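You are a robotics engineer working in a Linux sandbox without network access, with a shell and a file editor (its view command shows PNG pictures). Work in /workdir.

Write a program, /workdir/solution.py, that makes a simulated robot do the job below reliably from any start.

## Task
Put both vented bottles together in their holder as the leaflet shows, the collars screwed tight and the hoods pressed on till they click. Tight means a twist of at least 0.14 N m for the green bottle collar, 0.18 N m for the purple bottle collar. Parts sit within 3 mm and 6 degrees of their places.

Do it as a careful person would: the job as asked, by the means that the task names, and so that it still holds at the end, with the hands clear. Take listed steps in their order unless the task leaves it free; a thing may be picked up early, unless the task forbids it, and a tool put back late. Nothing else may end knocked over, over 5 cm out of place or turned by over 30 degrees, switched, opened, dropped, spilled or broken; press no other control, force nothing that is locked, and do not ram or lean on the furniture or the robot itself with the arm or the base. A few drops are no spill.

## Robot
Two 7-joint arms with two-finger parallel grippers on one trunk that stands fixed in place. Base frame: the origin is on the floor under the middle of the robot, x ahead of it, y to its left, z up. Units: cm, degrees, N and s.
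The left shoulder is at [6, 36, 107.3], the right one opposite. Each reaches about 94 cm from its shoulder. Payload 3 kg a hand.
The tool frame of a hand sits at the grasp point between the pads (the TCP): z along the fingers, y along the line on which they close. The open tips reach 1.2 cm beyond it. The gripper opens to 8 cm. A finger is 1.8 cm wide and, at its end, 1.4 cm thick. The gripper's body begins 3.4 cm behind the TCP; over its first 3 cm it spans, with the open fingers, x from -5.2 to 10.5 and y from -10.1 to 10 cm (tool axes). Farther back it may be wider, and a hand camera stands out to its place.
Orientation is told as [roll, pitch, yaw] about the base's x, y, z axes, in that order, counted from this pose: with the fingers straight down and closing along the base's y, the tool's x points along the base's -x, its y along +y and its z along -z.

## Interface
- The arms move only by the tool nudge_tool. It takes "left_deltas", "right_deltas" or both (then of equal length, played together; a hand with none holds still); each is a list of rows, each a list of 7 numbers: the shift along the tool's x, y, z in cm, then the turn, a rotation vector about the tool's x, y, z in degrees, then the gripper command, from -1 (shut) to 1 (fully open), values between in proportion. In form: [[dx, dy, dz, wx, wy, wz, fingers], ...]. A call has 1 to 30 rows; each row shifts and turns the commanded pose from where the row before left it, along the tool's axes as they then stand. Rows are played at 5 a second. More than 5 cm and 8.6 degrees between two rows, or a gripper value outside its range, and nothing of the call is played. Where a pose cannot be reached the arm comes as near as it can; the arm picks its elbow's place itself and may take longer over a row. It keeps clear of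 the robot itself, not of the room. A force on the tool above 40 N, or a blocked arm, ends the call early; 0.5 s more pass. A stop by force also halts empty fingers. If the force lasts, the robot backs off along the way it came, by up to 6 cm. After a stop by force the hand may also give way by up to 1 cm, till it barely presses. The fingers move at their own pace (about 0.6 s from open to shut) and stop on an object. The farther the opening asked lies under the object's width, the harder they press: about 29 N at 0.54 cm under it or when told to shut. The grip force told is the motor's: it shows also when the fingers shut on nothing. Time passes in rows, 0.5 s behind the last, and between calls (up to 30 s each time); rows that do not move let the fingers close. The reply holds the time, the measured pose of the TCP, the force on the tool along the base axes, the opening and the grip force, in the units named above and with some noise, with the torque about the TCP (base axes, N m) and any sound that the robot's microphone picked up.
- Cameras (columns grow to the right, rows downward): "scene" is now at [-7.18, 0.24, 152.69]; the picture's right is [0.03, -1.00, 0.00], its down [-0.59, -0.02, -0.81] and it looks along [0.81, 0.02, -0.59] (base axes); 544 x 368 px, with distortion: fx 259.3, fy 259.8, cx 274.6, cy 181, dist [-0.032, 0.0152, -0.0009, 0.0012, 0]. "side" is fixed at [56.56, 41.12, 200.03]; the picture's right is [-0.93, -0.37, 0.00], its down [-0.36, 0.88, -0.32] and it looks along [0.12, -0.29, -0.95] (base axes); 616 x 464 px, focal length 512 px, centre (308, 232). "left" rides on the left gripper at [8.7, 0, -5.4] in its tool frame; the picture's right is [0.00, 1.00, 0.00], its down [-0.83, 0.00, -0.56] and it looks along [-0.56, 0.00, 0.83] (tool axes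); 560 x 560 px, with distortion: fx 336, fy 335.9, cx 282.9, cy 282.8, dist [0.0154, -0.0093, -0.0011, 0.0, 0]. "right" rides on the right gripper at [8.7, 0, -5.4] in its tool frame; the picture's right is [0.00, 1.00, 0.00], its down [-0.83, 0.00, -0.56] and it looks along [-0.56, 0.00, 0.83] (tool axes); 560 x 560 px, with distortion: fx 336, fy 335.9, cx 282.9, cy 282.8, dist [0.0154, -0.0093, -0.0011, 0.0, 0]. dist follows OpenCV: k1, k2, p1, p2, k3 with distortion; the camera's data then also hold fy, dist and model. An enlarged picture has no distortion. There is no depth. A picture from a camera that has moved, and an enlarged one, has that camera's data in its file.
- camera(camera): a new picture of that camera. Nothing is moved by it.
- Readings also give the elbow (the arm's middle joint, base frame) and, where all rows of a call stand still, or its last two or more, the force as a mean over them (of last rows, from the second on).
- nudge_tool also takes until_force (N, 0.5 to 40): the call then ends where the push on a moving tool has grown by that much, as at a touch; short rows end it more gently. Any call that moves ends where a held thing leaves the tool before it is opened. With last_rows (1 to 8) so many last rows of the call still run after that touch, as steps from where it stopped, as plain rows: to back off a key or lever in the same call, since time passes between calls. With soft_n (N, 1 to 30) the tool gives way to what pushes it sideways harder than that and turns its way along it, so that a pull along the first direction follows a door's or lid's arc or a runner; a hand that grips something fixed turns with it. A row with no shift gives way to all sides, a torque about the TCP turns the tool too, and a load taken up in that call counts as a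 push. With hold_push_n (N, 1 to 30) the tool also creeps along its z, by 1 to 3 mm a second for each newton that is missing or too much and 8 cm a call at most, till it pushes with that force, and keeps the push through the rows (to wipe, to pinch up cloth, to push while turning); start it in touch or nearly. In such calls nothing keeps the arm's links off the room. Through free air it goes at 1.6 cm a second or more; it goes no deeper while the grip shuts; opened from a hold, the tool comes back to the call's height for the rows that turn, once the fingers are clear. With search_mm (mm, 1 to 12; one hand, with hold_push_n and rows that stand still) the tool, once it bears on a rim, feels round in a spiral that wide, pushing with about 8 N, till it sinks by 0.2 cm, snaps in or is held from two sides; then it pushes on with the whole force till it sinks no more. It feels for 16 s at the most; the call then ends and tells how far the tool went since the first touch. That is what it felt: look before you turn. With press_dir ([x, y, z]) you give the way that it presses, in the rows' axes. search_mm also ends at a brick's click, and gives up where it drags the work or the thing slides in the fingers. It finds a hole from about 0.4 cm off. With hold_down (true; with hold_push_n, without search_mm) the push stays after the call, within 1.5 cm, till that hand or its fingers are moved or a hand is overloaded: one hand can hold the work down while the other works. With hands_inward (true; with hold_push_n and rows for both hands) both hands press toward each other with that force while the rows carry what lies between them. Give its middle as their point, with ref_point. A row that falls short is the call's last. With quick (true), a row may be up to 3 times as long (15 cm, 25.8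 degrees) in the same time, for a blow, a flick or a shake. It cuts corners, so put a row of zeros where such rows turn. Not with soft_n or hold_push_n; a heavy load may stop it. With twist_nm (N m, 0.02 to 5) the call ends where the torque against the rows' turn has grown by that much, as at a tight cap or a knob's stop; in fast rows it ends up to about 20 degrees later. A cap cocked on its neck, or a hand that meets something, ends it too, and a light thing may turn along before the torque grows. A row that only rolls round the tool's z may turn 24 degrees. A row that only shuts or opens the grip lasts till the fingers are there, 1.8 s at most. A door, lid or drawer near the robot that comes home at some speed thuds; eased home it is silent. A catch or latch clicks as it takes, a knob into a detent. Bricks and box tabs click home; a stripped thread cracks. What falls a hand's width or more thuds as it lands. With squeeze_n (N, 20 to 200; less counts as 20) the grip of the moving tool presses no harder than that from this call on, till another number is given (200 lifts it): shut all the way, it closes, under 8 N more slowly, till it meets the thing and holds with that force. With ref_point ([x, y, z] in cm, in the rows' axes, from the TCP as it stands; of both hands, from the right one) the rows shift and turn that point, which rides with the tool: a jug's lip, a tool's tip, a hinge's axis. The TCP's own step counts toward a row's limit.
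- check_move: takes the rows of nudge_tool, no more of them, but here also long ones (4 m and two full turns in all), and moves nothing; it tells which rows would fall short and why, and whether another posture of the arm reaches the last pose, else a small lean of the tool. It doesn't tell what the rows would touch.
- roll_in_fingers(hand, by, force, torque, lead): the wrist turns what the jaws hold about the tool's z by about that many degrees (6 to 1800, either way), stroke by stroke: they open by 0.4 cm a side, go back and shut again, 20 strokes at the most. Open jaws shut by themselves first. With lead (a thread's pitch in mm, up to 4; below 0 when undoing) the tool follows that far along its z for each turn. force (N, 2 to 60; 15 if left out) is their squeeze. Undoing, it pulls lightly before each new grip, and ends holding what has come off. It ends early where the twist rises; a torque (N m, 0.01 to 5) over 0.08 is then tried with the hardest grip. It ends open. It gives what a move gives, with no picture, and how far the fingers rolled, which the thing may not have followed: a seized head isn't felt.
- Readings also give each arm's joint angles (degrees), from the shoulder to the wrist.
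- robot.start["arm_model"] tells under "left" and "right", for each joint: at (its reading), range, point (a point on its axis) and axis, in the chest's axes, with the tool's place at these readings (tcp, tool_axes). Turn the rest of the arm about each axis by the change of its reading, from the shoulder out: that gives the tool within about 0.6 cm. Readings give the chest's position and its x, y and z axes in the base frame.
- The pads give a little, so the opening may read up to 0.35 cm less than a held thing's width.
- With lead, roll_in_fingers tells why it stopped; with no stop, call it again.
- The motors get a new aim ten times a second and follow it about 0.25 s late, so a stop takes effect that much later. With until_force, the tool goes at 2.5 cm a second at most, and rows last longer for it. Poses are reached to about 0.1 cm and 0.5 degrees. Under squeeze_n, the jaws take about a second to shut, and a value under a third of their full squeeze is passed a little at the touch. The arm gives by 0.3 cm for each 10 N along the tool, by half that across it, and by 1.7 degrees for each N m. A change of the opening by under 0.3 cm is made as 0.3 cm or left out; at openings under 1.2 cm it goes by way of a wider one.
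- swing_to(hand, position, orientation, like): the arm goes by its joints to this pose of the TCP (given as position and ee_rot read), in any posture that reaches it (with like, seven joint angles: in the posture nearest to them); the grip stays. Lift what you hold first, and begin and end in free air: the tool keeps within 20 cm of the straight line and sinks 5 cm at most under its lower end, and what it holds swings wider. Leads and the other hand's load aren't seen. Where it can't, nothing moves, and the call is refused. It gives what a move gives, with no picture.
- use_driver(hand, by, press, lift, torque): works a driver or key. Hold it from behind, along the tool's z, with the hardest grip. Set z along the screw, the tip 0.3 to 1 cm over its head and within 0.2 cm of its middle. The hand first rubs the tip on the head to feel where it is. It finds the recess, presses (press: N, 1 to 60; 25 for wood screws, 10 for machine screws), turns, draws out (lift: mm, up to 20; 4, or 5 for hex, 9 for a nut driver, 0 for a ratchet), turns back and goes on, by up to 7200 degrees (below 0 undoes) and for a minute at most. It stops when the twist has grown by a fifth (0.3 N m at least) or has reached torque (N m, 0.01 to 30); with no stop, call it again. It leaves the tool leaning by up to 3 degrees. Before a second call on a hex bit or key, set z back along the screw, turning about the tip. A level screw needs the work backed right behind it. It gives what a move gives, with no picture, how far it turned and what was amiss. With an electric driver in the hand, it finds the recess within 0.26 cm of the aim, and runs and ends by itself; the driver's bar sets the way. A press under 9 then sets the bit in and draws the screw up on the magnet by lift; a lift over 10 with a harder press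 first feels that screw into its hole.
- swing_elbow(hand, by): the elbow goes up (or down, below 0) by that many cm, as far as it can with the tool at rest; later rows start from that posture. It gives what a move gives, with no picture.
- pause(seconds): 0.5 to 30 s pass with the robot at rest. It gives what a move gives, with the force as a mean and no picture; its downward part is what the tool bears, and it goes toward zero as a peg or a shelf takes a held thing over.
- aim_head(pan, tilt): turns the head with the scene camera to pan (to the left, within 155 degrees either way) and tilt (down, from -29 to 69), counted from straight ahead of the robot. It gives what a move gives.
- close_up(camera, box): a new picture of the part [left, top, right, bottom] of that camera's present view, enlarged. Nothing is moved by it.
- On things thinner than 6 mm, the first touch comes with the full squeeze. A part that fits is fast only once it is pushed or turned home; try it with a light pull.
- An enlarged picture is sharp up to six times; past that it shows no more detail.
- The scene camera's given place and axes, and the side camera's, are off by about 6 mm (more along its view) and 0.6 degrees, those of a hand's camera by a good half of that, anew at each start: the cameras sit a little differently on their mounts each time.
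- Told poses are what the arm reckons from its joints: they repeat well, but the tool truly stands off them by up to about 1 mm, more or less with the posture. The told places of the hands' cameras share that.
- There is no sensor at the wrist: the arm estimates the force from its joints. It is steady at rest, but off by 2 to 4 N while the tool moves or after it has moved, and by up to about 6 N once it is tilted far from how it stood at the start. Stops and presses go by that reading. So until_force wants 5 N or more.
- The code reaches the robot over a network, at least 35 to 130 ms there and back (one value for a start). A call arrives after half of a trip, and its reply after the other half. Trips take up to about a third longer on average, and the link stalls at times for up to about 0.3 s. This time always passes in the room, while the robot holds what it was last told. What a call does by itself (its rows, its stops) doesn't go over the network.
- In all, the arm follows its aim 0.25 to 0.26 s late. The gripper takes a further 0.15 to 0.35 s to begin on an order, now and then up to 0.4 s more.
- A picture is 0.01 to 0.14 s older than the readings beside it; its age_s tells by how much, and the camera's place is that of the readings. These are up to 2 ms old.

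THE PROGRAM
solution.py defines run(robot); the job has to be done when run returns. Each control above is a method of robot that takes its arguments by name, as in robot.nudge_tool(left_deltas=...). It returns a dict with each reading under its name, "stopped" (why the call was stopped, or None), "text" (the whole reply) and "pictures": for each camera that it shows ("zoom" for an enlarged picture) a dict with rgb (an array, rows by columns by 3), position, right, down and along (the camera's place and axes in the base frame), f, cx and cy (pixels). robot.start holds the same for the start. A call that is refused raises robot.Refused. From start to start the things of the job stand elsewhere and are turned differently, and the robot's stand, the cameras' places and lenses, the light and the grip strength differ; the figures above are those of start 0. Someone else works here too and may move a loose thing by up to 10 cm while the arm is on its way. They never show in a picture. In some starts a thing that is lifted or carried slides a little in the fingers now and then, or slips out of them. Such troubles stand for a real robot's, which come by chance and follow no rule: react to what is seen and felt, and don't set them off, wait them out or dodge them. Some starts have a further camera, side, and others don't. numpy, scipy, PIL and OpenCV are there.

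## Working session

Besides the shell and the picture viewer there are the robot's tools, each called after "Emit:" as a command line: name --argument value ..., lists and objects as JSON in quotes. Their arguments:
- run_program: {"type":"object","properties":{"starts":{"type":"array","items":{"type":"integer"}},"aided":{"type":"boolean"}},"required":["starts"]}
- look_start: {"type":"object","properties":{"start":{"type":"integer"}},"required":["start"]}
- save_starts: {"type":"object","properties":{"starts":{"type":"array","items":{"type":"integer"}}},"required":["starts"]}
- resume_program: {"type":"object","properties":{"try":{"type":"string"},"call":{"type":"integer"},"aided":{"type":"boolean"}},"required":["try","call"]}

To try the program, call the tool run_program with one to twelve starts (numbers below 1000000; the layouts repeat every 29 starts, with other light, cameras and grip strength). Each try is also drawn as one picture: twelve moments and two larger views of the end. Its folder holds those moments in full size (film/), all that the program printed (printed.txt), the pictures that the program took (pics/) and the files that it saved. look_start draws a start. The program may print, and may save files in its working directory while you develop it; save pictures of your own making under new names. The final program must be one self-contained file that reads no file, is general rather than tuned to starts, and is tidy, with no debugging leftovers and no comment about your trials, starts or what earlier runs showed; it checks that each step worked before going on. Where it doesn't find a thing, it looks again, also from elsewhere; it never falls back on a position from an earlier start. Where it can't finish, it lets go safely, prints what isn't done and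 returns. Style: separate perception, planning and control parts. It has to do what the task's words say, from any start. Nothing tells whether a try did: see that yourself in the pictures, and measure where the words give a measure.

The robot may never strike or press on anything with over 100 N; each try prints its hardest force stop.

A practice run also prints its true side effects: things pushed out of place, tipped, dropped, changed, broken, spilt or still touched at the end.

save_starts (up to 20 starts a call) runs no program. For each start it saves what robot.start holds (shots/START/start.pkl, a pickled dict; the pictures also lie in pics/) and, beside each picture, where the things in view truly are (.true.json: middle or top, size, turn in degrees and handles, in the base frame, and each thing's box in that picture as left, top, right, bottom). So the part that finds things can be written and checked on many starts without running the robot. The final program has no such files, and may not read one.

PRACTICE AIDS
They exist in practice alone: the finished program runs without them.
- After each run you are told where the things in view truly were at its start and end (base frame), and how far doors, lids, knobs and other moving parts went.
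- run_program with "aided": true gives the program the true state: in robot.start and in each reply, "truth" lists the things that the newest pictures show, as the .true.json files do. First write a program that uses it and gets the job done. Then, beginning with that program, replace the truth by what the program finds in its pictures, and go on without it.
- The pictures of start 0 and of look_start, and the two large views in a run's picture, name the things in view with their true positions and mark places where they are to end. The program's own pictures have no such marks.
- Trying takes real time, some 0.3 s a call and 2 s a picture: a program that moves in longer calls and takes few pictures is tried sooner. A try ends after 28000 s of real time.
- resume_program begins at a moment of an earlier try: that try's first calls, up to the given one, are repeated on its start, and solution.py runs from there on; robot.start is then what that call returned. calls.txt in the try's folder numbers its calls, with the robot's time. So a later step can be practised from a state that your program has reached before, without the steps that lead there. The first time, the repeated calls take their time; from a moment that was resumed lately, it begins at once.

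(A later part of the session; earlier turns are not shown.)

```bash
cd /workdir; for s in 4 7 9; do echo "=== $s"; grep -n -A14 "^# plan" runs/042_start$s/trace.txt | grep -B12 -A3 "out of reach" | head -24 | cut -c1-420; done
```

```text
=== 4
288:# plan left 25 turn 60 35 2.2
289-169 r 7  [78.19, -0.57, 112.2] [ -1. -12.  54.] F [-0.6, 0.4, 0.3] Tz -0.1 w 5.48 0.0  right hand out of reach, approached as far as the arm can: row 7 (row 7: the arm is stretched; short by 0.1 cm and 6.0 degrees)
290-# Trouble: a pose was out of reach
291-170 r 1  [78.18, -0.55, 112.18] [ -1. -12.  54.] F [-0.9, 1.0, 0.4] Tz -0.11 w 5.48 0.0 
292-171 r 2  [78.16, -0.56, 112.27] [ -1. -12.  54.] F [-0.4, 0.8, 0.7] Tz -0.15 w 5.48 0.2 
293:# plan left 15 turn 50 25 2.2
294-172 r 2  [78.11, -0.54, 112.22] [ -1. -12.  54.] F [-0.9, 1.5, 0.7] Tz -0.23 w 5.48 0.0  right hand out of reach, approached as far as the arm can: row 2 (row 2: the arm is stretched; short by 0.2 cm and 4.0 degrees)
295-# Trouble: a pose was out of reach
296-173 r 1  [78.17, -0.61, 112.21] [ -1. -12.  54.] F [-0.3, -0.2, 0.9] Tz -0.04 w 5.48 0.2 
297-174 r 2  [78.17, -0.62, 112.2] [ -1. -12.  54.] F [-0.4, -0.3, 0.9] Tz -0.04 w 5.48 0.0 
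298:# plan left 5 turn 40 15 2.2
299-175 r 3  [78.03, -0.63, 112.2] [  0. -11.  47.] F [0.0, -0.2, 1.8] Tz -0.16 w 5.48 0.2  right hand out of reach, approached as far as the arm can: row 3 (row 3: the arm is stretched; short by 0.3 cm and 7.0 degrees)
300-# Trouble: a pose was out of reach
301-176 r 1  [78.03, -0.64, 112.21] [ -0. -11.  47.] F [0.0, -0.2, 1.8] Tz -0.16 w 5.48 0.1 
302-177 r 2  [78.03, -0.64, 112.21] [ -0. -11.  47.] F [0.0, -0.2, 1.8] Tz -0.16 w 5.48 0.1 
303-178 r 14  [47.83, -37.84, 118.14] [ -0. -15.  -0.] F [0.2, 0.8, 0.4] Tz -0.01 w 5.48 0.1 
=== 7
306:# plan left 25 turn 50 25 0.0
307-182 r 7  [75.51, -0.89, 112.36] [-0. -5. 45.] F [-1.9, -1.0, -1.7] Tz -0.04 w 5.55 0.0  right hand out of reach, approached as far as the arm can: row 7 (row 7: the arm is stretched; short by 0.0 cm and 7.0 degrees)
308-# Trouble: a pose was out of reach
309-183 r 1  [75.48, -0.87, 112.39] [-0. -5. 45.] F [-0.1, 0.0, -0.3] Tz -0.05 w 5.55 0.1 
310-184 r 2  [75.43, -0.88, 112.47] [-1. -5. 45.] F [-1.8, -0.1, 0.1] Tz -0.04 w 5.55 0.1 
311:# plan left 15 turn 40 15 0.0
312-185 r 2  [75.43, -0.9, 112.5] [-1. -5. 45.] F [-1.9, -0.3, 0.0] Tz -0.04 w 5.55 0.0  right hand out of reach, approached as far as the arm can: row 2 (row 2: the arm is stretched; short by 0.1 cm and 7.0 degrees)
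313-# Trouble: a pose was out of reach
314-186 r 1  [75.43, -0.9, 112.49] [-1. -5. 45.] F [-1.7, -0.4, 0.1] Tz -0.04 w 5.55 0.1 
315-187 r 2  [75.43, -0.9, 112.5] [-1. -5. 45.] F [-1.8, -0.3, 0.2] Tz -0.05 w 5.55 0.1 
316-188 r 13  [48.03, -38.01, 117.95] [  0. -15.   0.] F [0.9, -0.5, -1.8] Tz 0.06 w 5.55 0.1 
=== 9
286:# plan left 25 turn 50 35 2.2
287-167 r 6  [77.7, -2.29, 112.35] [-0. -8. 45.] F [0.2, 0.6, 0.6] Tz 0.16 w 5.48 0.1  right hand out of reach, approached as far as the arm can: row 6 (row 6: the arm is stretched; short by 0.0 cm and 6.0 degrees)
288-# Trouble: a pose was out of reach
289-168 r 1  [77.71, -2.29, 112.35] [-0. -8. 45.] F [0.3, 0.7, 0.9] Tz 0.22 w 5.48 0.1 
290-169 r 2  [77.7, -2.29, 112.36] [-0. -8. 45.] F [0.4, 0.4, 0.4] Tz 0.03 w 5.48 0.1 
291:# plan left 15 turn 40 25 2.2
292-170 r 2  [77.66, -2.38, 112.34] [-0. -8. 45.] F [0.7, 1.0, 0.2] Tz -0.02 w 5.48 0.0  right hand out of reach, approached as far as the arm can: row 2 (row 2: the arm is stretched; short by 0.1 cm and 6.0 degrees)
293-# Trouble: a pose was out of reach
294-171 r 1  [77.65, -2.36, 112.37] [-0. -8. 45.] F [1.0, 1.5, -0.2] Tz 0.04 w 5.48 0.0 
295-172 r 2  [77.65, -2.36, 112.38] [-0. -8. 45.] F [1.0, 1.5, -0.2] Tz 0.04 w 5.48 0.0 
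296:# plan left 5 turn 30 15 2.2
297-173 r 3  [77.4, -2.46, 112.41] [-0. -7. 41.] F [0.6, 0.9, -0.2] Tz 0.1 w 5.48 0.0  right hand out of reach, approached as far as the arm can: row 2 (row 2: the arm is stretched; short by 0.3 cm and 4.0 degrees)
298-# Trouble: a pose was out of reach
299-174 r 1  [77.43, -2.43, 112.29] [-0. -7. 41.] F [0.5, 1.2, 0.0] Tz 0.24 w 5.48 0.1 
300-175 r 2  [77.41, -2.46, 112.39] [-0. -7. 41.] F [-0.3, 0.8, -1.1] Tz 0.09 w 5.48 0.1 
301-176 r 13  [48.1, -37.87, 118.07] [ -0. -15.  -0.] F [1.2, 0.8, -0.5] Tz 0.12 w 5.48 0.2 
```

```bash
cd /workdir; for s in 7 10; do echo "=== $s"; cat runs/042_start$s/printed.txt | cut -c1-150| head -20; grep -n -B9 -A1 "slipped" runs/042_start$s/trace.txt | head -40 | cut -c1-260; done
```

```text
=== 7
Trouble: the green teat slipped out of the fingers
plan left 25 turn 50 25 0.0
Trouble: a pose was out of reach
plan left 15 turn 40 15 0.0
Trouble: a pose was out of reach
calls 188 pics 56 real 434 cpu 30
227-129 camera {'camera': 'left'}
228-     see_again green teat True err [0.   0.02 0.11] tilt 0.2/0 q 0.85 0.0s
229-130 l 4 {'until_force': 10} [67.21, 22.75, 93.35] [  0. -20.  10.] F [1.3, -2.4, -0.7] Tz 0.04 w 4.39 0.1 
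230-131 camera {'camera': 'left'}
231-     see_again green teat True err [0.03 0.03 0.1 ] tilt 0.2/0 q 0.80 0.1s
232-132 l 1 {'squeeze_n': 200} [67.21, 22.75, 93.38] [  0. -20.  10.] F [1.2, -2.4, -0.7] Tz 0.05 w 2.44 16.6 STOP stopped in row 1 (left hand): the held thing left the tool; the commanded pose is now the 
233-133 l 2  [67.21, 22.75, 93.39] [  0. -20.  10.] F [1.2, -2.4, -0.6] Tz 0.05 w 2.92 3.5 
234-134 l 2  [67.22, 22.71, 95.33] [  0. -20.  10.] F [0.0, -2.5, -0.4] Tz 0.09 w 2.97 0.7 
235-135 l 2  [67.22, 22.72, 95.34] [  0. -20.  10.] F [-0.1, -2.5, -0.4] Tz 0.08 w 2.98 0.0 
236:# Trouble: the green teat slipped out of the fingers
237-136 l 1  [67.22, 22.72, 95.34] [  0. -20.  10.] F [-0.1, -2.5, -0.4] Tz 0.09 w 4.38 0.1 
=== 10
Trouble: the purple teat slipped out of the fingers
Trouble: the purple teat slipped out of the fingers
Trouble: the purple teat slipped out of the fingers
calls 148 pics 46 real 330 cpu 25
195-     see_again purple teat True err [0.11 0.01 0.19] tilt 0.4/0 q 0.85 0.0s
196-108 r 4 {'until_force': 10} [73.13, -18.71, 93.48] [ -0. -20.  30.] F [-1.3, -0.1, 0.3] Tz -0.01 w 3.44 0.0 
197-109 camera {'camera': 'right'}
198-     see_again purple teat True err [0.14 0.02 0.13] tilt 0.3/0 q 0.85 0.0s
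199-110 r 1 {'squeeze_n': 200} [73.13, -18.71, 93.46] [ -0. -20.  30.] F [-1.8, -0.1, 0.2] Tz -0.06 w 1.92 27.0 
200-111 r 2  [73.13, -18.71, 93.46] [ -0. -20.  30.] F [-1.7, -0.1, 0.3] Tz -0.03 w 1.64 19.7 STOP stopped in row 1 (right hand): the held thing left the tool; the commanded pose is now the
201-112 r 2  [73.12, -18.73, 95.46] [ -0. -20.  30.] F [-0.2, -0.4, -0.7] Tz -0.08 w 1.98 4.1 
202-113 r 8  [73.12, -18.67, 99.51] [  0. -20.  30.] F [0.1, -1.5, -0.3] Tz 0.15 w 2.01 0.1 STOP stopped in row 2 (right hand): the held thing left the tool; the commanded pose is now the
203-114 r 2  [73.13, -18.67, 99.51] [  0. -20.  30.] F [-0.2, -1.9, -0.3] Tz 0.16 w 2.01 0.0 
204:# Trouble: the purple teat slipped out of the fingers
205-115 r 1  [73.13, -18.67, 99.51] [  0. -20.  30.] F [-0.1, -1.8, -0.4] Tz 0.16 w 3.41 0.1 
--
215-     see_again purple teat True err [ 0.09 -0.02  0.17] tilt 0.4/0 q 0.85 0.0s
216-123 r 4 {'until_force': 10} [73.06, -18.88, 93.44] [  0. -20.  30.] F [-0.9, -1.3, 1.3] Tz 0.09 w 3.41 0.1 
217-124 camera {'camera': 'right'}
218-     see_again purple teat True err [ 0.12 -0.02  0.17] tilt 0.2/0 q 0.87 0.0s
219-125 r 1 {'squeeze_n': 200} [73.07, -18.89, 93.45] [  0. -20.  30.] F [-0.4, -1.2, 0.4] Tz 0.21 w 1.89 27.2 
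220-126 r 2  [73.07, -18.91, 93.45] [  0. -20.  30.] F [0.2, -1.4, 0.5] Tz 0.19 w 1.64 20.0 STOP stopped in row 1 (right hand): the held thing left the tool; the commanded pose is now the
221-127 r 2  [73.03, -18.95, 95.45] [  0. -20.  30.] F [0.0, 0.4, -0.6] Tz -0.15 w 1.98 3.7 
222-128 r 8  [70.95, -6.2, 110.78] [  0. -20.  25.] F [-0.8, -0.3, 0.7] Tz 0.07 w 1.95 0.0 
223-129 r 2  [70.97, -6.24, 110.76] [  0. -20.  25.] F [-0.9, -1.5, 0.5] Tz 0.13 w 1.95 0.1 
224:# Trouble: the purple teat slipped out of the fingers
225-130 r 1  [70.96, -6.24, 110.76] [  0. -20.  25.] F [-0.9, -1.5, 0.5] Tz 0.11 w 3.35 0.1 
--
234-137 camera {'camera': 'right'}
235-     see_again purple teat True err [ 0.05 -0.04  0.21] tilt 0.5/0 q 0.87 0.0s
236-138 r 4 {'until_force': 10} [73.19, -18.75, 93.44] [  0. -20.  30.] F [-0.2, -0.4, 1.1] Tz -0.04 w 3.35 0.0 
237-139 camera {'camera': 'right'}
238-     see_again purple teat True err [ 0.09 -0.03  0.13] tilt 0.3/0 q 0.87 0.1s
239-140 r 1 {'squeeze_n': 200} [73.19, -18.76, 93.44] [  0. -20.  30.] F [-0.3, -0.5, 1.0] Tz -0.06 w 1.64 20.0 STOP stopped in row 1 (right hand): the held thing left the tool; the commanded pose is now the
240-141 r 2  [73.19, -18.76, 93.44] [  0. -20.  30.] F [-0.3, -0.4, 1.1] Tz -0.05 w 1.77 24.0 
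241-142 r 2  [73.16, -18.78, 95.41] [  0. -20.  30.] F [-0.6, -1.0, 0.1] Tz -0.13 w 2.01 0.1 
242-143 r 2  [73.15, -18.78, 95.41] [  0. -20.  30.] F [-0.5, -1.0, 0.1] Tz -0.13 w 2.01 0.1 
243:# Trouble: the purple teat slipped out of the fingers
244-144 r 1  [73.16, -18.78, 95.41] [  0. -20.  30.] F [-0.5, -1.0, 0.0] Tz -0.14 w 3.41 0.1 
```

```bash
cd /workdir; grep -l -i teat dev/x*.py; for s in 1 2 4 6 7 9 13; do echo "=== $s"; grep -B1 -A5 "'squeeze_n': 200" runs/042_start$s/trace.txt | cut -c1-140 | sed -E 's/\[ *-?[0-9]+\. +-?[0-9]+\. +-?[0-9]+\.\] F \[[^]]*\] Tz [-0-9.]+//' | grep -v camera; done | head -120
```

```text
dev/x1.py
dev/x5.py
=== 1
=== 2
     see_again purple teat True err [0.12 0.02 0.06] tilt 0.2/0 q 0.88 0.0s
113 r 1 {'squeeze_n': 200} [73.42, -14.66, 93.4]  w 2.07 3.4 
114 r 2  [73.42, -14.66, 93.41]  w 1.99 2.1 STOP stopped in row 2 (right hand): the held thing 
115 r 2  [73.37, -14.68, 95.35]  w 2.02 2.9 
116 r 8  [72.57, -2.43, 110.89]  w 2.02 3.2 
     see_held purple teat True err [ 0.16 -0.03  0.06] tilt 0.1/1 q 0.72 0.0s
--
     see_again green teat True err [-0.04 -0.07  0.12] tilt 0.1/0 q 0.79 0.1s
137 l 1 {'squeeze_n': 200} [67.64, 20.14, 93.46]  w 3.02 2.2 
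138 l 2  [67.64, 20.14, 93.46]  w 3.02 2.4 
139 l 2  [67.65, 20.17, 95.44]  w 3.02 2.1 
140 l 8  [73.67, 8.28, 110.9]  w 3.02 1.5 
     see_held green teat True err [-0.19 -0.    0.13] tilt 0.2/1 q 0.79 0.0s
=== 4
     see_again purple teat True err [ 0.   -0.04  0.04] tilt 0.1/0 q 0.87 0.0s
112 r 1 {'squeeze_n': 200} [70.04, -14.09, 93.39]  w 2.04 3.0 
113 r 2  [70.04, -14.09, 93.39]  w 2.04 3.7 
114 r 2  [70.03, -14.05, 95.38]  w 2.04 3.0 
115 r 8  [78.27, -0.57, 110.75]  w 2.04 4.0 
     see_held purple teat True err [-0.07 -0.04  0.02] tilt 0.3/0 q 0.71 0.0s
--
     see_again green teat True err [ 0.06 -0.14 -0.1 ] tilt 0.1/0 q 0.85 0.1s
135 l 1 {'squeeze_n': 200} [68.35, 21.06, 93.19]  w 2.96 2.6 STOP stopped in row 1 (left hand): t
136 l 2  [68.34, 21.06, 93.19]  w 2.96 2.7 
137 l 2  [68.33, 21.06, 95.11]  w 2.96 2.7 
138 l 8  [77.63, 9.9, 110.64]  w 2.96 2.8 
     see_held green teat True err [-0.01 -0.05 -0.05] tilt 0.9/0 q 0.80 0.0s
=== 6
     see_again purple teat True err [ 0.03 -0.06 -0.02] tilt 0.3/0 q 0.87 0.1s
113 r 1 {'squeeze_n': 200} [72.98, -17.61, 93.29]  w 2.05 2.5 
114 r 2  [72.98, -17.61, 93.29]  w 2.01 2.5 
115 r 2  [72.98, -17.6, 95.31]  w 2.01 2.6 
116 r 8  [78.48, -3.12, 110.78]  w 2.01 2.8 
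     see_held purple teat True err [-0.03 -0.1  -0.01] tilt 0.8/0 q 0.84 0.0s
--
     see_again green teat True err [ 0.03 -0.09  0.13] tilt 0.1/0 q 0.86 0.1s
134 l 1 {'squeeze_n': 200} [68.93, 20.88, 93.36]  w 3.96 0.0 STOP stopped in row 1 (left hand): 
135 l 2  [68.93, 20.88, 93.36]  w 3.0 1.9 
136 l 2  [68.94, 20.87, 95.36]  w 3.0 1.6 
137 l 9  [78.7, 7.51, 110.8]  w 3.0 1.6 
     see_held green teat True err [-0.09 -0.01  0.13] tilt 1.6/1 q 0.82 0.0s
=== 7
     see_again purple teat True err [ 0.03 -0.04  0.  ] tilt 0.2/0 q 0.84 0.0s
111 r 1 {'squeeze_n': 200} [71.22, -14.8, 93.33]  w 2.06 3.5 
112 r 2  [71.22, -14.79, 93.33]  w 2.04 3.3 
113 r 2  [71.21, -14.81, 95.39]  w 2.04 3.5 
114 r 8  [75.57, -1.14, 110.71]  w 2.04 3.7 
     see_held purple teat True err [ 0.08 -0.11  0.03] tilt 1.4/1 q 0.74 0.0s
--
     see_again green teat True err [0.03 0.03 0.1 ] tilt 0.2/0 q 0.80 0.1s
132 l 1 {'squeeze_n': 200} [67.21, 22.75, 93.38]  w 2.44 16.6 STOP stopped in row 1 (left hand):
133 l 2  [67.21, 22.75, 93.39]  w 2.92 3.5 
134 l 2  [67.22, 22.71, 95.33]  w 2.97 0.7 
135 l 2  [67.22, 22.72, 95.34]  w 2.98 0.0 
# Trouble: the green teat slipped out of the fingers
136 l 1  [67.22, 22.72, 95.34]  w 4.38 0.1 
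--
     see_again green teat True err [0.03 0.07 0.11] tilt 0.2/0 q 0.79 0.1s
147 l 1 {'squeeze_n': 200} [67.17, 22.75, 93.42]  w 2.94 2.7 STOP stopped in row 1 (left hand)
148 l 2  [67.17, 22.75, 93.43]  w 2.94 2.5 
149 l 2  [67.15, 22.83, 95.43]  w 2.94 3.1 
150 l 9  [77.42, 9.25, 110.68]  w 2.94 3.4 
     see_held green teat True err [-0.04  0.1   0.19] tilt 0.6/0 q 0.79 0.0s
=== 9
     see_again purple teat True err [-0.03 -0.08 -0.03] tilt 0.4/0 q 0.85 0.0s
108 r 1 {'squeeze_n': 200} [70.19, -17.93, 93.29]  w 1.63 16.8 STOP stopped in row 1 (right hand):
109 r 2  [70.19, -17.93, 93.29]  w 2.0 3.1 
110 r 2  [70.2, -17.93, 94.29]  w 2.92 0.1 STOP stopped in row 2 (right hand): the held thing lef
111 r 2  [70.2, -17.93, 94.27]  w 2.04 1.3 
112 r 2  [70.19, -17.92, 95.31]  w 2.04 1.9 
113 r 9  [77.52, -2.5, 110.9]  w 2.04 1.6 
--
     see_again green teat True err [0.07 0.   0.04] tilt 0.1/0 q 0.86 0.1s
132 l 1 {'squeeze_n': 200} [68.98, 20.97, 93.25]  w 3.0 2.5 
133 l 2  [68.98, 20.97, 93.25]  w 3.0 2.0 STOP stopped in row 2 (left hand): the held thing left 
134 l 2  [68.97, 20.97, 95.21]  w 3.0 2.2 
135 l 9  [79.42, 7.96, 110.74]  w 3.0 1.9 
     see_held green teat True err [ 0.01 -0.03  0.07] tilt 0.3/0 q 0.82 0.0s
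=== 13
     see_again purple teat True err [0.01 0.03 0.15] tilt 0.0/0 q 0.89 0.1s
134 r 1 {'squeeze_n': 200} [71.29, -18.07, 93.51]  w 2.05 3.1 
135 r 2  [71.29, -18.08, 93.51]  w 2.05 2.9 
136 r 2  [71.27, -18.07, 95.53]  w 2.05 3.2 
137 r 9  [70.61, -0.05, 110.85]  w 2.01 2.5 
     see_held purple teat True err [-0.11 -0.13  0.24] tilt 1.8/1 q 0.74 0.0s
--
     see_again green teat True err [-0.   -0.04  0.08] tilt 0.0/0 q 0.82 0.1s
154 l 1 {'squeeze_n': 200} [68.03, 23.96, 93.34]  w 3.01 2.8 
155 l 2  [68.03, 23.96, 93.34]  w 2.98 2.7 
156 l 2  [68.04, 23.97, 95.42]  w 2.98 2.6 STOP stopped in row 2 (left hand): the held thing lef
157 l 8  [69.75, 10.35, 110.73]  w 2.98 3.2 
     see_held green teat True err [-0.06 -0.02  0.09] tilt 0.6/0 q 0.83 0.0s
```

```bash
cd /workdir; ls runs | head -30; for f in dev/x4.py dev/x5.py dev/x6.py dev/x7.py; do echo "## $f"; cat $f | cut -c1-200 | head -30; done
```

```text
002_start0
003_start0
004_start1
005_start1
006_start1
007_start1
008_start1
009_start1
010_start1
011_start1
012_start1
013_start1
014_start1
015_start1
016_start1
017_start2
017_start3
017_start4
017_start5
017_start6
017_start7
018_start2
019_start0
019_start3
020_start3
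021_start0
021_start3
021_start4
022_start0
022_start4
## dev/x4.py

def run(robot):
    robot = Spy(robot); col = 'purple'
    class A(Arm):
        def __init__(s, side): s.robot, s.side, s.readings, s.fingers, s.load = robot, side, robot.start, 0.4, None
    arm, hold = A('right'), A('left'); robot.camera(camera='right'); hold.readings = arm.readings = robot.nudge_tool(right_deltas=[[0]*6+[0.4]])
    job = Job.__new__(Job)
    def rel():
        T = DEV['truth']; c, b = T[TRUE_NAMES[col+' collar']]['yaw'], T[TRUE_NAMES[col+' bottle']]['yaw']
        return '%g/%g' % ((c-b) % 360, b)
    c = np.array(DEV['truth'][TRUE_NAMES[col+' collar']]['centre'])
    arm.go(Body(None, [c[0], c[1], 103.35], attitude(70, 0)), within=0.1)
    arm.open_to(0, squeeze_n=60)
    arm.go(Body(None, [c[0], c[1], 107.5], attitude(70, 0)), Body(None, [62, -4, 112], attitude(70, 0)), Body(None, [58, -4, 122], attitude(70, 0)), within=0.1)
    robot.camera(camera='right')
    b = np.array(DEV['truth'][TRUE_NAMES[col+' bottle']]['centre']); _print(b, rel())
    hold.fingers = 1; ax = attitude(-60, 90)
    hold.go(Body(None, b + [0, 0, -2] - 9*ax[:, 2], ax))
    hold.go(tool_at(b + [0, 0, -2], ax), within=0.1, step=1.5)
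    hold.open_to(0, squeeze_n=60); _print('hold', hold.opening, hold.reading('gripper_force'))
    robot.camera(camera='right'); arm.rest()
    class Col: hold = 0; body = Body(None, arm.pose.place)
    def series(tag, n, angle, push=None):
        _print('\n' + tag, end=': ')
        for k in range(n):
            if angle > 0: job.stroke(arm, Col, angle, 1.5, push=push)
            else: arm.play([[0,0,0,0,0,angle/2]]*2)
            hold.readings = arm.readings
            _print('%.0f %s F%.0f %.2f %.2f' % (arm.reading('ee_rot')[2], rel(), arm.reading('wrist_force')[2], arm.reading('ft_torque')[2], hold.reading('ft_torque')[2]), 'HEARD' if 'heard' in arm.re
    series('undo', 8, -3)
## dev/x5.py

def run(robot):
    robot = Spy(robot); col = 'purple'
    class A(Arm):
        def __init__(s, side): s.robot, s.side, s.readings, s.fingers, s.load = robot, side, robot.start, 0.4, None
    arm, hold = A('right'), A('left'); robot.camera(camera='right'); hold.readings = arm.readings = robot.nudge_tool(right_deltas=[[0]*6+[0.4]])
    job = Job.__new__(Job)
    def rel():
        T = DEV['truth']; c, b = T[TRUE_NAMES[col+' collar']]['yaw'], T[TRUE_NAMES[col+' bottle']]['yaw']
        return '%g t%g' % ((c-b) % 360, (T[TRUE_NAMES[col+' teat']]['yaw']-b) % 360)
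    c = np.array(DEV['truth'][TRUE_NAMES[col+' collar']]['centre'])
    arm.go(Body(None, [c[0], c[1], 103.35], attitude(70, 0)), within=0.1)
    arm.open_to(0, squeeze_n=60)
    arm.go(Body(None, [c[0], c[1], 107.5], attitude(70, 0)), Body(None, [62, -4, 112], attitude(70, 0)), Body(None, [58, -4, 122], attitude(70, 0)), within=0.1)
    robot.camera(camera='right')
    b = np.array(DEV['truth'][TRUE_NAMES[col+' bottle']]['centre']); _print(b, rel())
    hold.fingers = 1; ax = attitude(-60, 90)
    hold.go(Body(None, b + [0, 0, -2] - 9*ax[:, 2], ax))
    hold.go(tool_at(b + [0, 0, -2], ax), within=0.1, step=1.5)
    hold.open_to(0, squeeze_n=60); _print('hold', hold.opening, hold.reading('gripper_force'))
    robot.camera(camera='right'); arm.rest()
    class Col: hold = 0; body = Body(None, arm.pose.place)
    def series(tag, n, angle, push=None):
        _print('\n' + tag, end=': ')
        for k in range(n):
            if angle > 0: job.stroke(arm, Col, angle, 1.5, push=push)
            else: arm.play([[0,0,0,0,0,angle/2]]*2)
            hold.readings = arm.readings
            _print('%.0f %s F%.0f %.2f %.2f' % (arm.reading('ee_rot')[2], rel(), arm.reading('wrist_force')[2], arm.reading('ft_torque')[2], hold.reading('ft_torque')[2]), 'HEARD' if 'heard' in arm.re
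    job.stroke(arm, Col, 0, 1, push=8); job.stroke(arm, Col, 0, 1, push=8)
## dev/x6.py

def run(robot):
    robot = Spy(robot); col = 'purple'
    class A(Arm):
        def __init__(s, side): s.robot, s.side, s.readings, s.fingers, s.load = robot, side, robot.start, -1, None
    arm, hold = A('right'), A('left'); robot.camera(camera='right'); hold.readings = arm.readings = robot.nudge_tool(right_deltas=[[0]*6+[-1]])
    job = Job.__new__(Job)
    def rel():
        T = DEV['truth']; c, b = T[TRUE_NAMES[col+' collar']], T[TRUE_NAMES[col+' bottle']]
        return '%g z%.1f' % ((c['yaw']-b['yaw']) % 360, c['foot_top_z'][0]-b['foot_top_z'][1])
    class Col: hold = 0; body = None
    def series(tag, n, angle, push=None, stop=9):
        _print('\n' + tag, end=': '); Col.body = Body(None, arm.pose.place)
        for k in range(n):
            if angle > 0: job.stroke(arm, Col, angle, 1.5, push=push)
            else: arm.play([[0,0,0,0,0,angle/2]]*2)
            hold.readings = arm.readings
            _print('%.0f %s F%.0f %.2f %.2f' % (arm.reading('ee_rot')[2], rel(), arm.reading('wrist_force')[2], arm.reading('ft_torque')[2], hold.reading('ft_torque')[2]), 'HEARD' if 'heard' in arm.re
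            if arm.reading('ft_torque')[2] > stop: return True
    def back():
        arm.open_to(5.5); arm.go(Body(None, arm.pose.place, attitude(90, 0)), within=0.1); arm.open_to(0, squeeze_n=60)
    back(); Col.body = Body(None, arm.pose.place); job.stroke(arm, Col, 50, 5)
    for k in range(4):
        back()
        if series('on', 16, 5, stop=0.3): break
    series('undo', 8, -3)
## dev/x7.py

def run(robot):
    robot = Spy(robot); col = 'purple'
    class A(Arm):
        def __init__(s, side): s.robot, s.side, s.readings, s.fingers, s.load = robot, side, robot.start, -1, None
    arm, hold = A('right'), A('left'); robot.camera(camera='right'); hold.readings = arm.readings = robot.nudge_tool(right_deltas=[[0]*6+[-1]])
    job = Job.__new__(Job)
    def rel():
        T = DEV['truth']; c, b = T[TRUE_NAMES[col+' collar']], T[TRUE_NAMES[col+' bottle']]
        return '%g z%.1f' % ((c['yaw']-b['yaw']) % 360, c['foot_top_z'][0]-b['foot_top_z'][1])
    class Col: hold = 0; body = None
    def series(tag, n, angle, push=None, stop=9):
        _print('\n' + tag, end=': '); Col.body = Body(None, arm.pose.place)
        for k in range(n):
            if angle > 0: job.stroke(arm, Col, angle, 1.5, push=push)
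            else: arm.play([[0,0,0,0,0,angle/2]]*2)
            hold.readings = arm.readings
            _print('%.0f %s F%.0f %.2f %.2f' % (arm.reading('ee_rot')[2], rel(), arm.reading('wrist_force')[2], arm.reading('ft_torque')[2], hold.reading('ft_torque')[2]), 'HEARD' if 'heard' in arm.re
            if arm.reading('ft_torque')[2] > stop: return True
    def back():
        arm.open_to(5.5); arm.go(Body(None, arm.pose.place, attitude(90, 0)), within=0.1); arm.open_to(0, squeeze_n=60)
    series('on', 25, 3, stop=0.25)
    series('undo', 4, -3)
```

```bash
cd /workdir; for r in runs/00[4-9]_* runs/01[0-6]_*; do echo "== $r: $(grep -i -c teat $r/printed.txt) $(grep -i -E 'teat' $r/printed.txt | head -3 | cut -c1-150 | tr '\n' '|')"; done; cat dev/x1.py | cut -c1-220; ls runs/009_start1
```

```text
== runs/004_start1: 0 
== runs/005_start1: 4 at narrow latex teat t 101.0 right [67.79, -21.46, 97.07] [0.1, -0.5, -0.1] F [0.7, 2.0, 1.7] T [-0.19, 0.17, -0.11] w 3.9 0.0|   released narrow latex teat [68.1, -16.2, 93.4] 0 -168.0 [91.4, 95.4]|at wide latex teat t 123.0 left [66.41, 33.78, 95.77] [-0.8, -0.3, -0.2] F [-0.1, 1.2, 2.3] T [-0.08, 0.25, -0.07] w 5.04 4.1|
== runs/006_start1: 0 
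== runs/007_start1: 2    released narrow latex teat [77.4, -2.3, 104.5] 0 -166.0 [102.5, 106.5]|   released wide latex teat [74.6, 1.8, 93.1] 116 153.0 [89.7, 96.4]|
== runs/008_start1: 2    released narrow latex teat [77.5, -2.5, 104.5] 0 -164.0 [102.5, 106.5]|   released wide latex teat [76.4, 7.8, 107.5] 0 -164.0 [105.5, 109.5]|
== runs/009_start1: 4    T collar [76.3, 7.7] y-159 t1 104.6 | bottle [76.3, 7.8] y-116 t1 91.8 | teat [76.3, 7.8] y-163 t1 105.5 | holder [76.9, 2.7] y-84 t0 91.0|   T collar [76.4, 7.7] y176 t0 104.6 | bottle [76.4, 7.8] y-120 t0 91.8 | teat [76.4, 7.8] y-167 t0 105.5 | holder [76.9, 2.7] y-84 t0 91.0|   T collar [76.4, 7.8] y151 t0 104.6 | bottle [76.4, 7.8] y-122 t0 91.8 | teat [76.4, 7.8] y-169 t0 105.5 | holder [76.9, 2.7] y-84 t0 91.0|
== runs/010_start1: 9    T collar [76.4, 7.6] y51 t0 104.5 | bottle [76.4, 7.7] y-124 t0 91.8 | teat [76.4, 7.5] y-173 t0 105.5 | holder [76.9, 2.7] y-84 t0 91.0|   T collar [76.4, 7.6] y-24 t0 104.4 | bottle [76.4, 7.7] y-127 t0 91.8 | teat [76.4, 7.6] y-176 t0 105.5 | holder [76.9, 2.6] y-84 t0 91.0|   T collar [76.5, 7.6] y-99 t0 104.4 | bottle [76.5, 7.6] y-130 t0 91.8 | teat [76.4, 7.5] y-178 t0 105.5 | holder [76.9, 2.6] y-84 t0 91.0|
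== runs/011_start1: 0 
== runs/012_start1: 0 
== runs/013_start1: 0 
== runs/014_start1: 0 
== runs/015_start1: 2    released purple teat hood [77.3, -2.6, 105.0] 0 -109.0 [102.7, 107.2]|   released green teat hood [77.2, 7.8, 108.0] 0 154.0 [105.7, 110.2]|
== runs/016_start1: 0 

def run(robot):
    Z = [0]*6
    def step(w, n=1, **o):
        r = robot.nudge_tool(right_deltas=[Z + [w/4-1]]*n, **o)
        t = [t for t in r.get('truth') or [] if t['name']=='narrow latex teat']
        return '%.1f:%.2f/%.1f%s' % (r['time_s'], r['right_grip_width'], r['right_gripper_force'], '!' if r['stopped'] else '')
    for sq, ws in ((200, (2.0,)), (200, (2.15,)), (200, (1.8,)), (20, (2.15,)), (20, (2.5, 2.15)), (20, (2.0,)), (20, (1.7,)), (20, (0,)), (200, (0,))):
        out = []
        for w in ws: out.append(step(w, squeeze_n=sq))
        for k in range(4): out.append(step(w))
        _print(sq, ws, *out)
        if w == 0: cv2.imwrite('sq%d.png' % sq, robot.camera(camera='right')['pictures']['right']['rgb'][::-1, ::-1, ::-1])
        step(3.4); step(3.4)
calls.txt
film
film.png
pics
printed.txt
shots.pkl
solution.py
```

```bash
cd /workdir; grep -l "sq20" runs/*/solution.py; ls runs/*/sq*.png; for f in $(grep -l "sq%d" runs/*/solution.py); do cat $(dirname $f)/printed.txt; done; grep -n -i "teat" runs/007_start1/printed.txt runs/005_start1/printed.txt | cut -c1-200; grep -n -i -B2 -A8 "teat" runs/007_start1/solution.py | head -60
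```

```text
runs/020_start3/sq20.png
runs/020_start3/sq200.png
200 (2.0,) 166.2:2.05/2.9 166.9:2.04/2.5 167.7:2.04/2.6 168.4:2.04/2.8 169.2:2.04/2.3
200 (2.15,) 171.8:2.18/1.2 172.5:2.18/1.1 173.2:2.18/1.5 174.1:2.18/1.4 174.9:2.18/1.0
200 (1.8,) 177.9:1.92/5.4 178.6:1.92/5.1 179.4:1.92/4.9 180.1:1.92/4.3 180.8:1.92/4.9
20 (2.15,) 184.0:2.17/1.4 184.6:2.17/1.7! 185.3:2.17/1.3 186.0:2.16/1.4 186.8:2.17/1.5
20 (2.5, 2.15) 189.4:2.47/0.1 190.6:2.04/2.4 191.3:2.03/2.9 192.1:2.03/2.9 192.8:2.03/2.7 193.6:2.03/2.7
20 (2.0,) 196.4:2.02/4.5 196.9:1.98/3.6! 197.6:1.98/3.7 198.3:1.98/3.3 199.1:1.98/3.5
20 (1.7,) 202.9:1.64/0.4 203.3:1.83/5.1! 204.0:1.85/6.5 204.8:1.85/6.1 205.5:1.85/6.4
20 (0,) 208.9:1.69/14.9 209.7:1.59/18.4 210.4:1.59/18.3 211.1:1.59/18.9 211.9:1.59/18.9
200 (0,) 214.9:1.47/31.7 215.7:1.47/32.0 216.4:1.46/32.3 217.1:1.46/31.7 217.9:1.46/31.5
runs/007_start1/printed.txt:39:   released narrow latex teat [77.4, -2.3, 104.5] 0 -166.0 [102.5, 106.5]
runs/007_start1/printed.txt:48:   released wide latex teat [74.6, 1.8, 93.1] 116 153.0 [89.7, 96.4]
runs/005_start1/printed.txt:76:at narrow latex teat t 101.0 right [67.79, -21.46, 97.07] [0.1, -0.5, -0.1] F [0.7, 2.0, 1.7] T [-0.19, 0.17, -0.11] w 3.9 0.0
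runs/005_start1/printed.txt:89:   released narrow latex teat [68.1, -16.2, 93.4] 0 -168.0 [91.4, 95.4]
runs/005_start1/printed.txt:94:at wide latex teat t 123.0 left [66.41, 33.78, 95.77] [-0.8, -0.3, -0.2] F [-0.1, 1.2, 2.3] T [-0.08, 0.25, -0.07] w 5.04 4.1
runs/005_start1/printed.txt:107:   released wide latex teat [67.3, 25.4, 93.4] 0 180.0 [91.4, 95.4]
86-    return np.array(t['centre'][:2]) - 5.17*u, np.array(t['centre'][:2]) + 5.17*u, t['yaw']+90
87-
88:SET = {'left': dict(N=2.2, H=13.5, bottle='tall vented bottle', vent='wide vent tube', teat='wide latex teat', collar='green bottle collar', hood='green teat hood'),
89:       'right': dict(N=1.7, H=10.5, bottle='short vented bottle', vent='narrow vent tube', teat='narrow latex teat', collar='purple bottle collar', hood='purple teat hood')}
90-HOME = {'left': [62, 30, 118], 'right': [62, -28, 118]}
91-def look(b, h, name):
92-    b.shot(h); return b.truth(name)
93-
94-TH = 25
95-def tool(yaw, th=None): return rpy(0, -(TH if th is None else th), yaw)
96-def tcp(pad, R): return np.array(pad, float) - 0.3*R[:,2]
97-def pick(b, h, name, hz, width, yaw=0, up=113, squeeze=20, th=None):
--
138-    for h in ('right', 'left'):
139-        S = SET[h]; N = S['N']; top = 91.8+S['H']
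140:        off = pick(b, h, S['teat'], 1.65, 2*N-1.1, yaw={'left':-40,'right':50}[h], up=113)
141:        place(b, h, S['teat'], off, b.T[S['vent']]['centre'][:2], top+0.2, {'left':-25,'right':55}[h], up=113, above=2)
142:        release(b, h, S['teat'], 2*N-1.1); home(b, h)
143-    b.save()
```

```bash
cd /workdir; python - <<'EOF'
import cv2, numpy as np
a = [cv2.imread(f'runs/020_start3/sq{n}.png') for n in (20,200)]
cv2.imwrite('dev/out/s.png', cv2.resize(np.hstack([x[60:360,130:430] for x in a]), None, fx=2, fy=2))
EOF
sed -n 28,50p runs/007_start1/printed.txt | cut -c1-200; grep -n -B3 -A8 "teat" runs/019_start3/trace.txt | sed -n 60,130p | cut -c1-200
```

```text
down t 79.4 left [75.93, 7.93, 107.08] [-0.2, -25.1, -25.2] F [-0.3, 1.2, 8.2] T [0.06, 0.24, 0.01] w 2.11 20.1
   short -0.10000000000002274
   T [76.2, 7.8, 101.0] 1 156.0 [95.2, 106.8]
   released wide vent tube [76.4, 7.8, 101.0] 0 156.0 [95.2, 106.8]
grip t 92.6 right [68.07, -16.36, 93.29] [-0.2, -25.0, 50.5] F [1.6, 1.0, -0.4] T [-0.15, 0.2, -0.22] w 1.81 15.1
   off [-0.07 -0.18 -1.66] tilt 0
   err [-0.07  0.06 -0.04]
  stopped: stopped in row 7 (right hand): the force on the tool changed by as much as was asked; the commanded pose now l
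down t 100.8 right [77.34, -2.27, 105.38] [-0.1, -25.5, 55.3] F [1.6, 1.5, -1.9] T [-0.11, 0.36, -0.14] w 2.07 24.2
   short 0.9499999999999886
   T [77.3, -2.3, 105.5] 1 -166.0 [103.5, 107.6]
   released narrow latex teat [77.4, -2.3, 104.5] 0 -166.0 [102.5, 106.5]
grip t 113.4 left [67.01, 25.12, 93.34] [-0.4, -25.2, -40.2] F [-0.2, 0.9, 0.2] T [-0.01, 0.3, 0.06] w 2.64 16.6
   off [ 0.13 -0.2  -1.7 ] tilt 0
   err [-0.4  -0.07  0.16]
  stopped: stopped in row 7 (left hand): the force on the tool changed by as much as was asked; the commanded pose now li
down t 122.2 left [75.76, 7.95, 108.68] [-0.3, -24.9, -25.5] F [-0.1, 1.8, 1.5] T [-0.12, 0.33, -0.13] w 2.26 18.5
   short 1.210000000000008
   T [76.0, 7.8, 108.8] 0 -163.0 [106.7, 110.8]
   > heard: thud
   released wide latex teat [74.6, 1.8, 93.1] 116 153.0 [89.7, 96.4]
64-22 r 6  [79.95, -25.24, 107.84] [ -0. -20.  10.] F [-0.3, -0.6, 0.4] Tz -0.1 w 4.5 0.2 
--
195-111 l 12  [47.83, 37.82, 117.95] [ -0. -16.   0.] F [0.1, -1.6, -0.2] Tz -0.1 w 3.41 0.0 
196-112 r 9  [68.96, -17.1, 109.54] [ -0. -20.  -5.] F [-0.7, 0.9, 0.8] Tz -0.05 w 3.35 0.1 
197-113 camera {'camera': 'right'}
198:     see_again purple teat True err [-0.13 -0.01  0.04] tilt 0.4/0 q 0.80 0.0s
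199-114 r 8 {'until_force': 10} [72.22, -17.3, 98.24] [  0. -20.  -5.] F [-0.5, 0.9, 0.9] Tz -0.04 w 3.35 0.1 
200-115 camera {'camera': 'right'}
201:     see_again purple teat True err [-0.04 -0.04 -0.03] tilt 0.1/0 q 0.89 0.0s
202-116 r 4 {'until_force': 10} [72.2, -17.27, 93.34] [  0. -20.  -5.] F [-0.3, 0.9, 0.2] Tz 0.01 w 3.35 0.1 
203-117 camera {'camera': 'right'}
204:     see_again purple teat True err [-0.04 -0.04 -0.05] tilt 0.2/0 q 0.83 0.1s
205-118 r 1 {'squeeze_n': 20} [72.21, -17.27, 93.35] [  0. -20.  -5.] F [-0.3, 0.9, 0.4] Tz 0.01 w 2.0 5.0 
206-119 r 2  [72.18, -17.25, 93.69] [  0. -20.  -5.] F [-0.6, 0.3, -0.2] Tz -0.07 w 1.6 18.6 STOP stopped in row 1 (right hand): the held thing left the tool; the commanded pose is now the
207-120 r 2  [72.18, -17.3, 95.39] [  0. -20.  -5.] F [-1.0, -0.4, -1.7] Tz -0.07 w 2.05 2.3 
208-121 r 10  [80.07, -3.47, 110.1] [ -0. -20.  40.] F [0.9, -0.9, 0.3] Tz 0.04 w 2.05 2.2 
209-122 camera {'camera': 'right'}
210:     see_held purple teat True err [ 0.39  0.33 -0.24] tilt 5.2/1 q 0.56 0.2s
211-     see_stack True err [ 0.02  0.07 -0.06] tilt 0.1/0 q 0.72 0.0s
212-123 r 3  [79.6, -3.85, 107.17] [  0. -15.  40.] F [-0.6, 0.4, 1.2] Tz -0.04 w 2.05 2.8 
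213-124 r 1  [79.65, -3.87, 107.14] [  0. -14.  40.] F [-0.2, 0.4, 1.0] Tz -0.05 w 2.05 2.5 
214-125 r 1  [79.7, -3.99, 107.29] [  0. -14.  40.] F [-0.5, -0.2, 1.6] Tz -0.1 w 2.05 2.4 
215-126 r 1  [79.65, -3.88, 107.28] [  1. -15.  40.] F [-0.5, 0.0, 1.0] Tz -0.09 w 2.05 2.6 
216-127 camera {'camera': 'right'}
217:     see_held purple teat True err [ 0.35  0.4  -0.32] tilt 1.3/6 q 0.60 0.0s
218-     see_stack True err [ 0.04  0.08 -0.04] tilt 0.1/0 q 0.73 0.0s
219-128 r 1  [79.62, -3.88, 107.3] [  0. -16.  40.] F [-0.3, 0.2, 1.6] Tz 0.0 w 2.05 2.4 
220-129 r 1 {'until_force': 8} [79.66, -3.84, 106.59] [  0. -16.  40.] F [0.5, 0.5, 0.9] Tz 0.01 w 2.05 2.6 
221-130 r 1 {'until_force': 8} [79.65, -3.94, 106.66] [  1. -16.  40.] F [-0.1, 0.4, 1.1] Tz 0.01 w 2.05 2.0 
222-131 r 7 {'until_force': 6} [79.59, -3.98, 104.91] [  0. -16.  40.] F [-0.9, -1.1, 3.1] Tz -0.09 w 2.05 2.7 
223-#    short -0.04 [-0.9 -1.1  3.1]
224-132 r 1  [79.6, -4.0, 104.86] [  0. -16.  40.] F [-0.2, 0.6, 0.9] Tz -0.11 w 3.38 0.1 
225-133 r 2  [79.62, -3.91, 107.66] [  0. -16.  40.] F [-2.1, 0.2, -0.2] Tz -0.06 w 3.38 0.1 
226-134 r 1  [79.62, -4.01, 107.9] [  0. -16.  40.] F [-1.2, -0.8, -0.6] Tz -0.05 w 3.38 0.1 
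227-135 camera {'camera': 'right'}
228-     see_stack True err [ 0.07  0.06 -0.02] tilt 0.3/0 q 0.71 0.0s
229:     see_seated purple teat [0.48 0.63 3.02] err [ 0.59  0.62 -0.1 ] tilt 2.9/32 yaw -123 bottle -74 z 102.2 q 0.37 0.1s
230:#    seated purple teat aside 0.48 high 0.63 tilt 3.0
231:# trouble: no hand can take the purple teat
232:# trouble: no hand can take the purple teat
233-# Not done: gave up
```

View /workdir/dev/out/s.png

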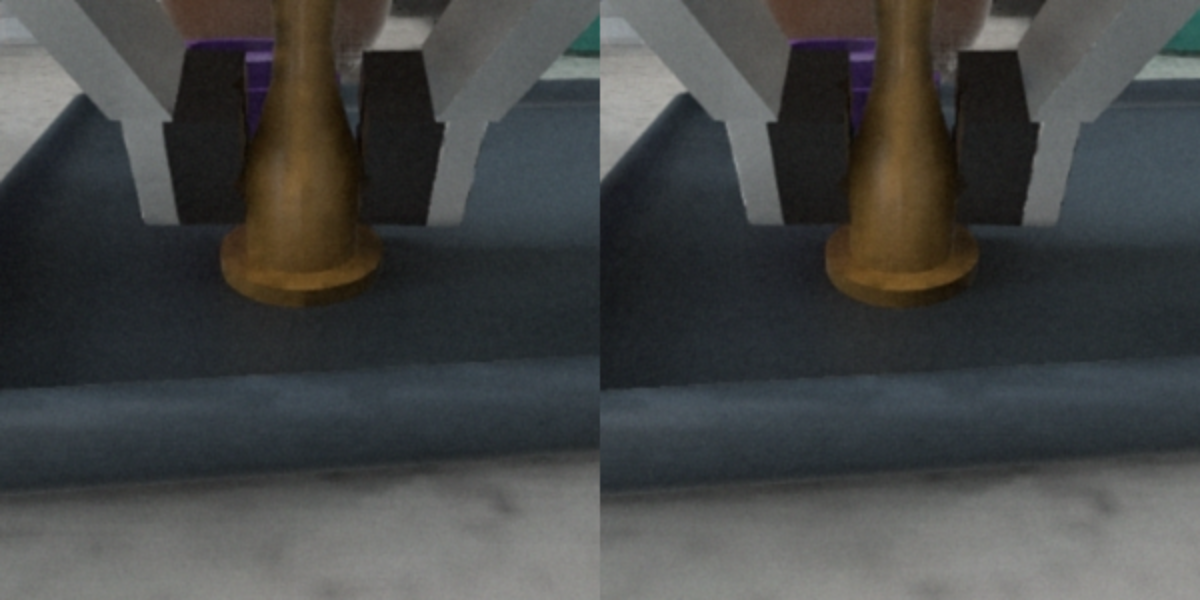

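```bash
cd /workdir; cat runs/042_start13/printed.txt | cut -c1-170 | head -30; grep -n -B24 -A6 "does not sit" runs/042_start13/trace.txt | cut -c1-230 | head -60
```

```text
plan right 55 turn 80 45 0.0
LOCK purple hand 610 true 560
  more: 560 0.16 | 560 0.03 | 560 0.23 | 560 0.12 | 560 0.31 | 560 0.29
  undo: 560 -0.03 | 560 -0.50 | 560 -0.66 | 559 -0.67 | 559 -0.76 | 558 -0.82 | 559 -0.82 | 558 -0.82
  more: 558 -0.10 | 557 0.20 | 557 0.18 | 557 0.12 | 558 0.26 | 558 0.25 | 558 0.37 | 559 0.39 | 558 0.38 | 558 0.28
plan right 5 turn 40 75 0.0
LOCK green hand 605 true 598
  more: 599 0.46 | 599 0.61 | 599 0.53 | 599 0.45 | 599 0.33 | 599 0.27
  undo: 599 -0.07 | 599 -0.52 | 598 -0.77 | 599 -0.82 | 598 -0.79 | 597 -0.53 | 594 -0.33 | 592 0.03
  more: 593 0.06 | 592 0.21 | 592 0.29 | 593 0.38 | 595 -0.07 | 597 0.03 | 598 -0.08 | 598 0.21 | 599 0.48 | 599 0.47
Trouble: the purple hood does not sit in its place
Trouble: the purple hood has been moved
Not done: the purple hood is not to be found
calls 560 pics 86 real 1985 cpu 35
834-     see_again purple hood True err [-0.1   0.03  0.24] tilt 0.7/0 q 0.92 0.0s
835-525 r 4 {'until_force': 10} [71.8, -26.05, 93.66] [  0. -20.  10.] F [-0.5, 0.0, 2.8] Tz -0.02 w 5.42 0.1 
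836-526 camera {'camera': 'right'}
837-     see_again purple hood True err [-0.09  0.02  0.17] tilt 0.2/0 q 0.88 0.1s
838-527 r 1 {'squeeze_n': 25} [71.8, -26.06, 93.68] [  0. -20.  10.] F [-0.5, -0.2, 2.7] Tz -0.01 w 4.34 22.8 
839-528 r 2  [71.8, -26.07, 95.68] [  0. -20.  10.] F [0.1, 0.5, -0.5] Tz -0.18 w 4.34 22.6 
840-529 r 12  [70.57, 0.05, 113.6] [  0. -20.  30.] F [0.0, -0.7, 1.1] Tz 0.09 w 4.34 22.8 
841-530 camera {'camera': 'right'}
842-     see_held purple hood True err [-0.14 -0.02  0.15] tilt 0.1/0 q 0.79 0.0s
843-     see_stack True err [ 0.04  0.11 -0.02] tilt 0.5/0 q 0.74 0.0s
844-531 r 4  [70.67, -0.07, 109.54] [  1. -20.  30.] F [-1.3, -0.8, 2.5] Tz 0.22 w 4.34 23.2 
845-532 camera {'camera': 'right'}
846-     see_held purple hood True err [-0.13 -0.11  0.14] tilt 0.6/1 q 0.84 0.0s
847-     see_stack True err [0.03 0.09 0.05] tilt 1.0/0 q 0.75 0.0s
848-533 r 1  [70.68, -0.07, 109.55] [  1. -20.  30.] F [-1.2, -0.8, 2.3] Tz 0.21 w 4.34 23.2 
849-534 r 3 {'until_force': 8} [70.58, -0.02, 106.64] [  2. -20.  30.] F [-0.8, -0.4, 2.1] Tz 0.11 w 4.34 23.4 
850-535 r 7 {'until_force': 6} [70.6, 0.02, 105.15] [  1. -20.  30.] F [-0.1, -1.5, 2.0] Tz 0.15 w 4.34 23.1 STOP stopped in row 7 (right hand): the force on the tool changed by as much as was asked; the 
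851-#    short 0.22 [-0.1 -1.5  2. ]
852-536 r 1  [70.61, 0.02, 105.15] [  1. -20.  30.] F [0.1, -1.2, 0.8] Tz 0.12 w 5.42 0.1 
853-537 r 2  [70.63, 0.01, 108.16] [  1. -20.  30.] F [-0.3, 0.9, -1.2] Tz -0.02 w 5.42 0.1 
854-538 camera {'camera': 'right'}
855-     see_stack True err [0.04 0.15 0.  ] tilt 1.3/0 q 0.76 0.1s
856-     see_seated purple hood [0.31 0.3  2.  ] err [-0.1  -0.01  0.19] tilt 0.8/0 yaw -152 bottle -73 z 102.9 q 0.80 0.2s
857-#    seated purple hood aside 0.31 high 0.30 tilt 2.0
858:# Trouble: the purple hood does not sit in its place
859-539 r 1  [70.63, 0.01, 108.17] [  1. -20.  30.] F [-0.4, 1.0, -1.1] Tz -0.02 w 5.42 0.1 
860-540 r 3  [70.58, -0.0, 112.29] [  1. -20.  30.] F [-0.9, 0.8, 0.9] Tz 0.02 w 5.42 0.1 
861-541 r 4  [60.16, -3.82, 115.24] [ 0. -5. 20.] F [-0.2, 1.7, -0.5] Tz 0.1 w 5.42 0.1 
862-542 camera {'camera': 'right'}
863-     find_standing purple hood 0.17  q 0.00 0.1s
864-543 r 7  [59.0, 5.36, 114.36] [ -0. -10. -25.] F [-0.9, -0.2, 1.1] Tz -0.04 w 5.42 0.1 
```

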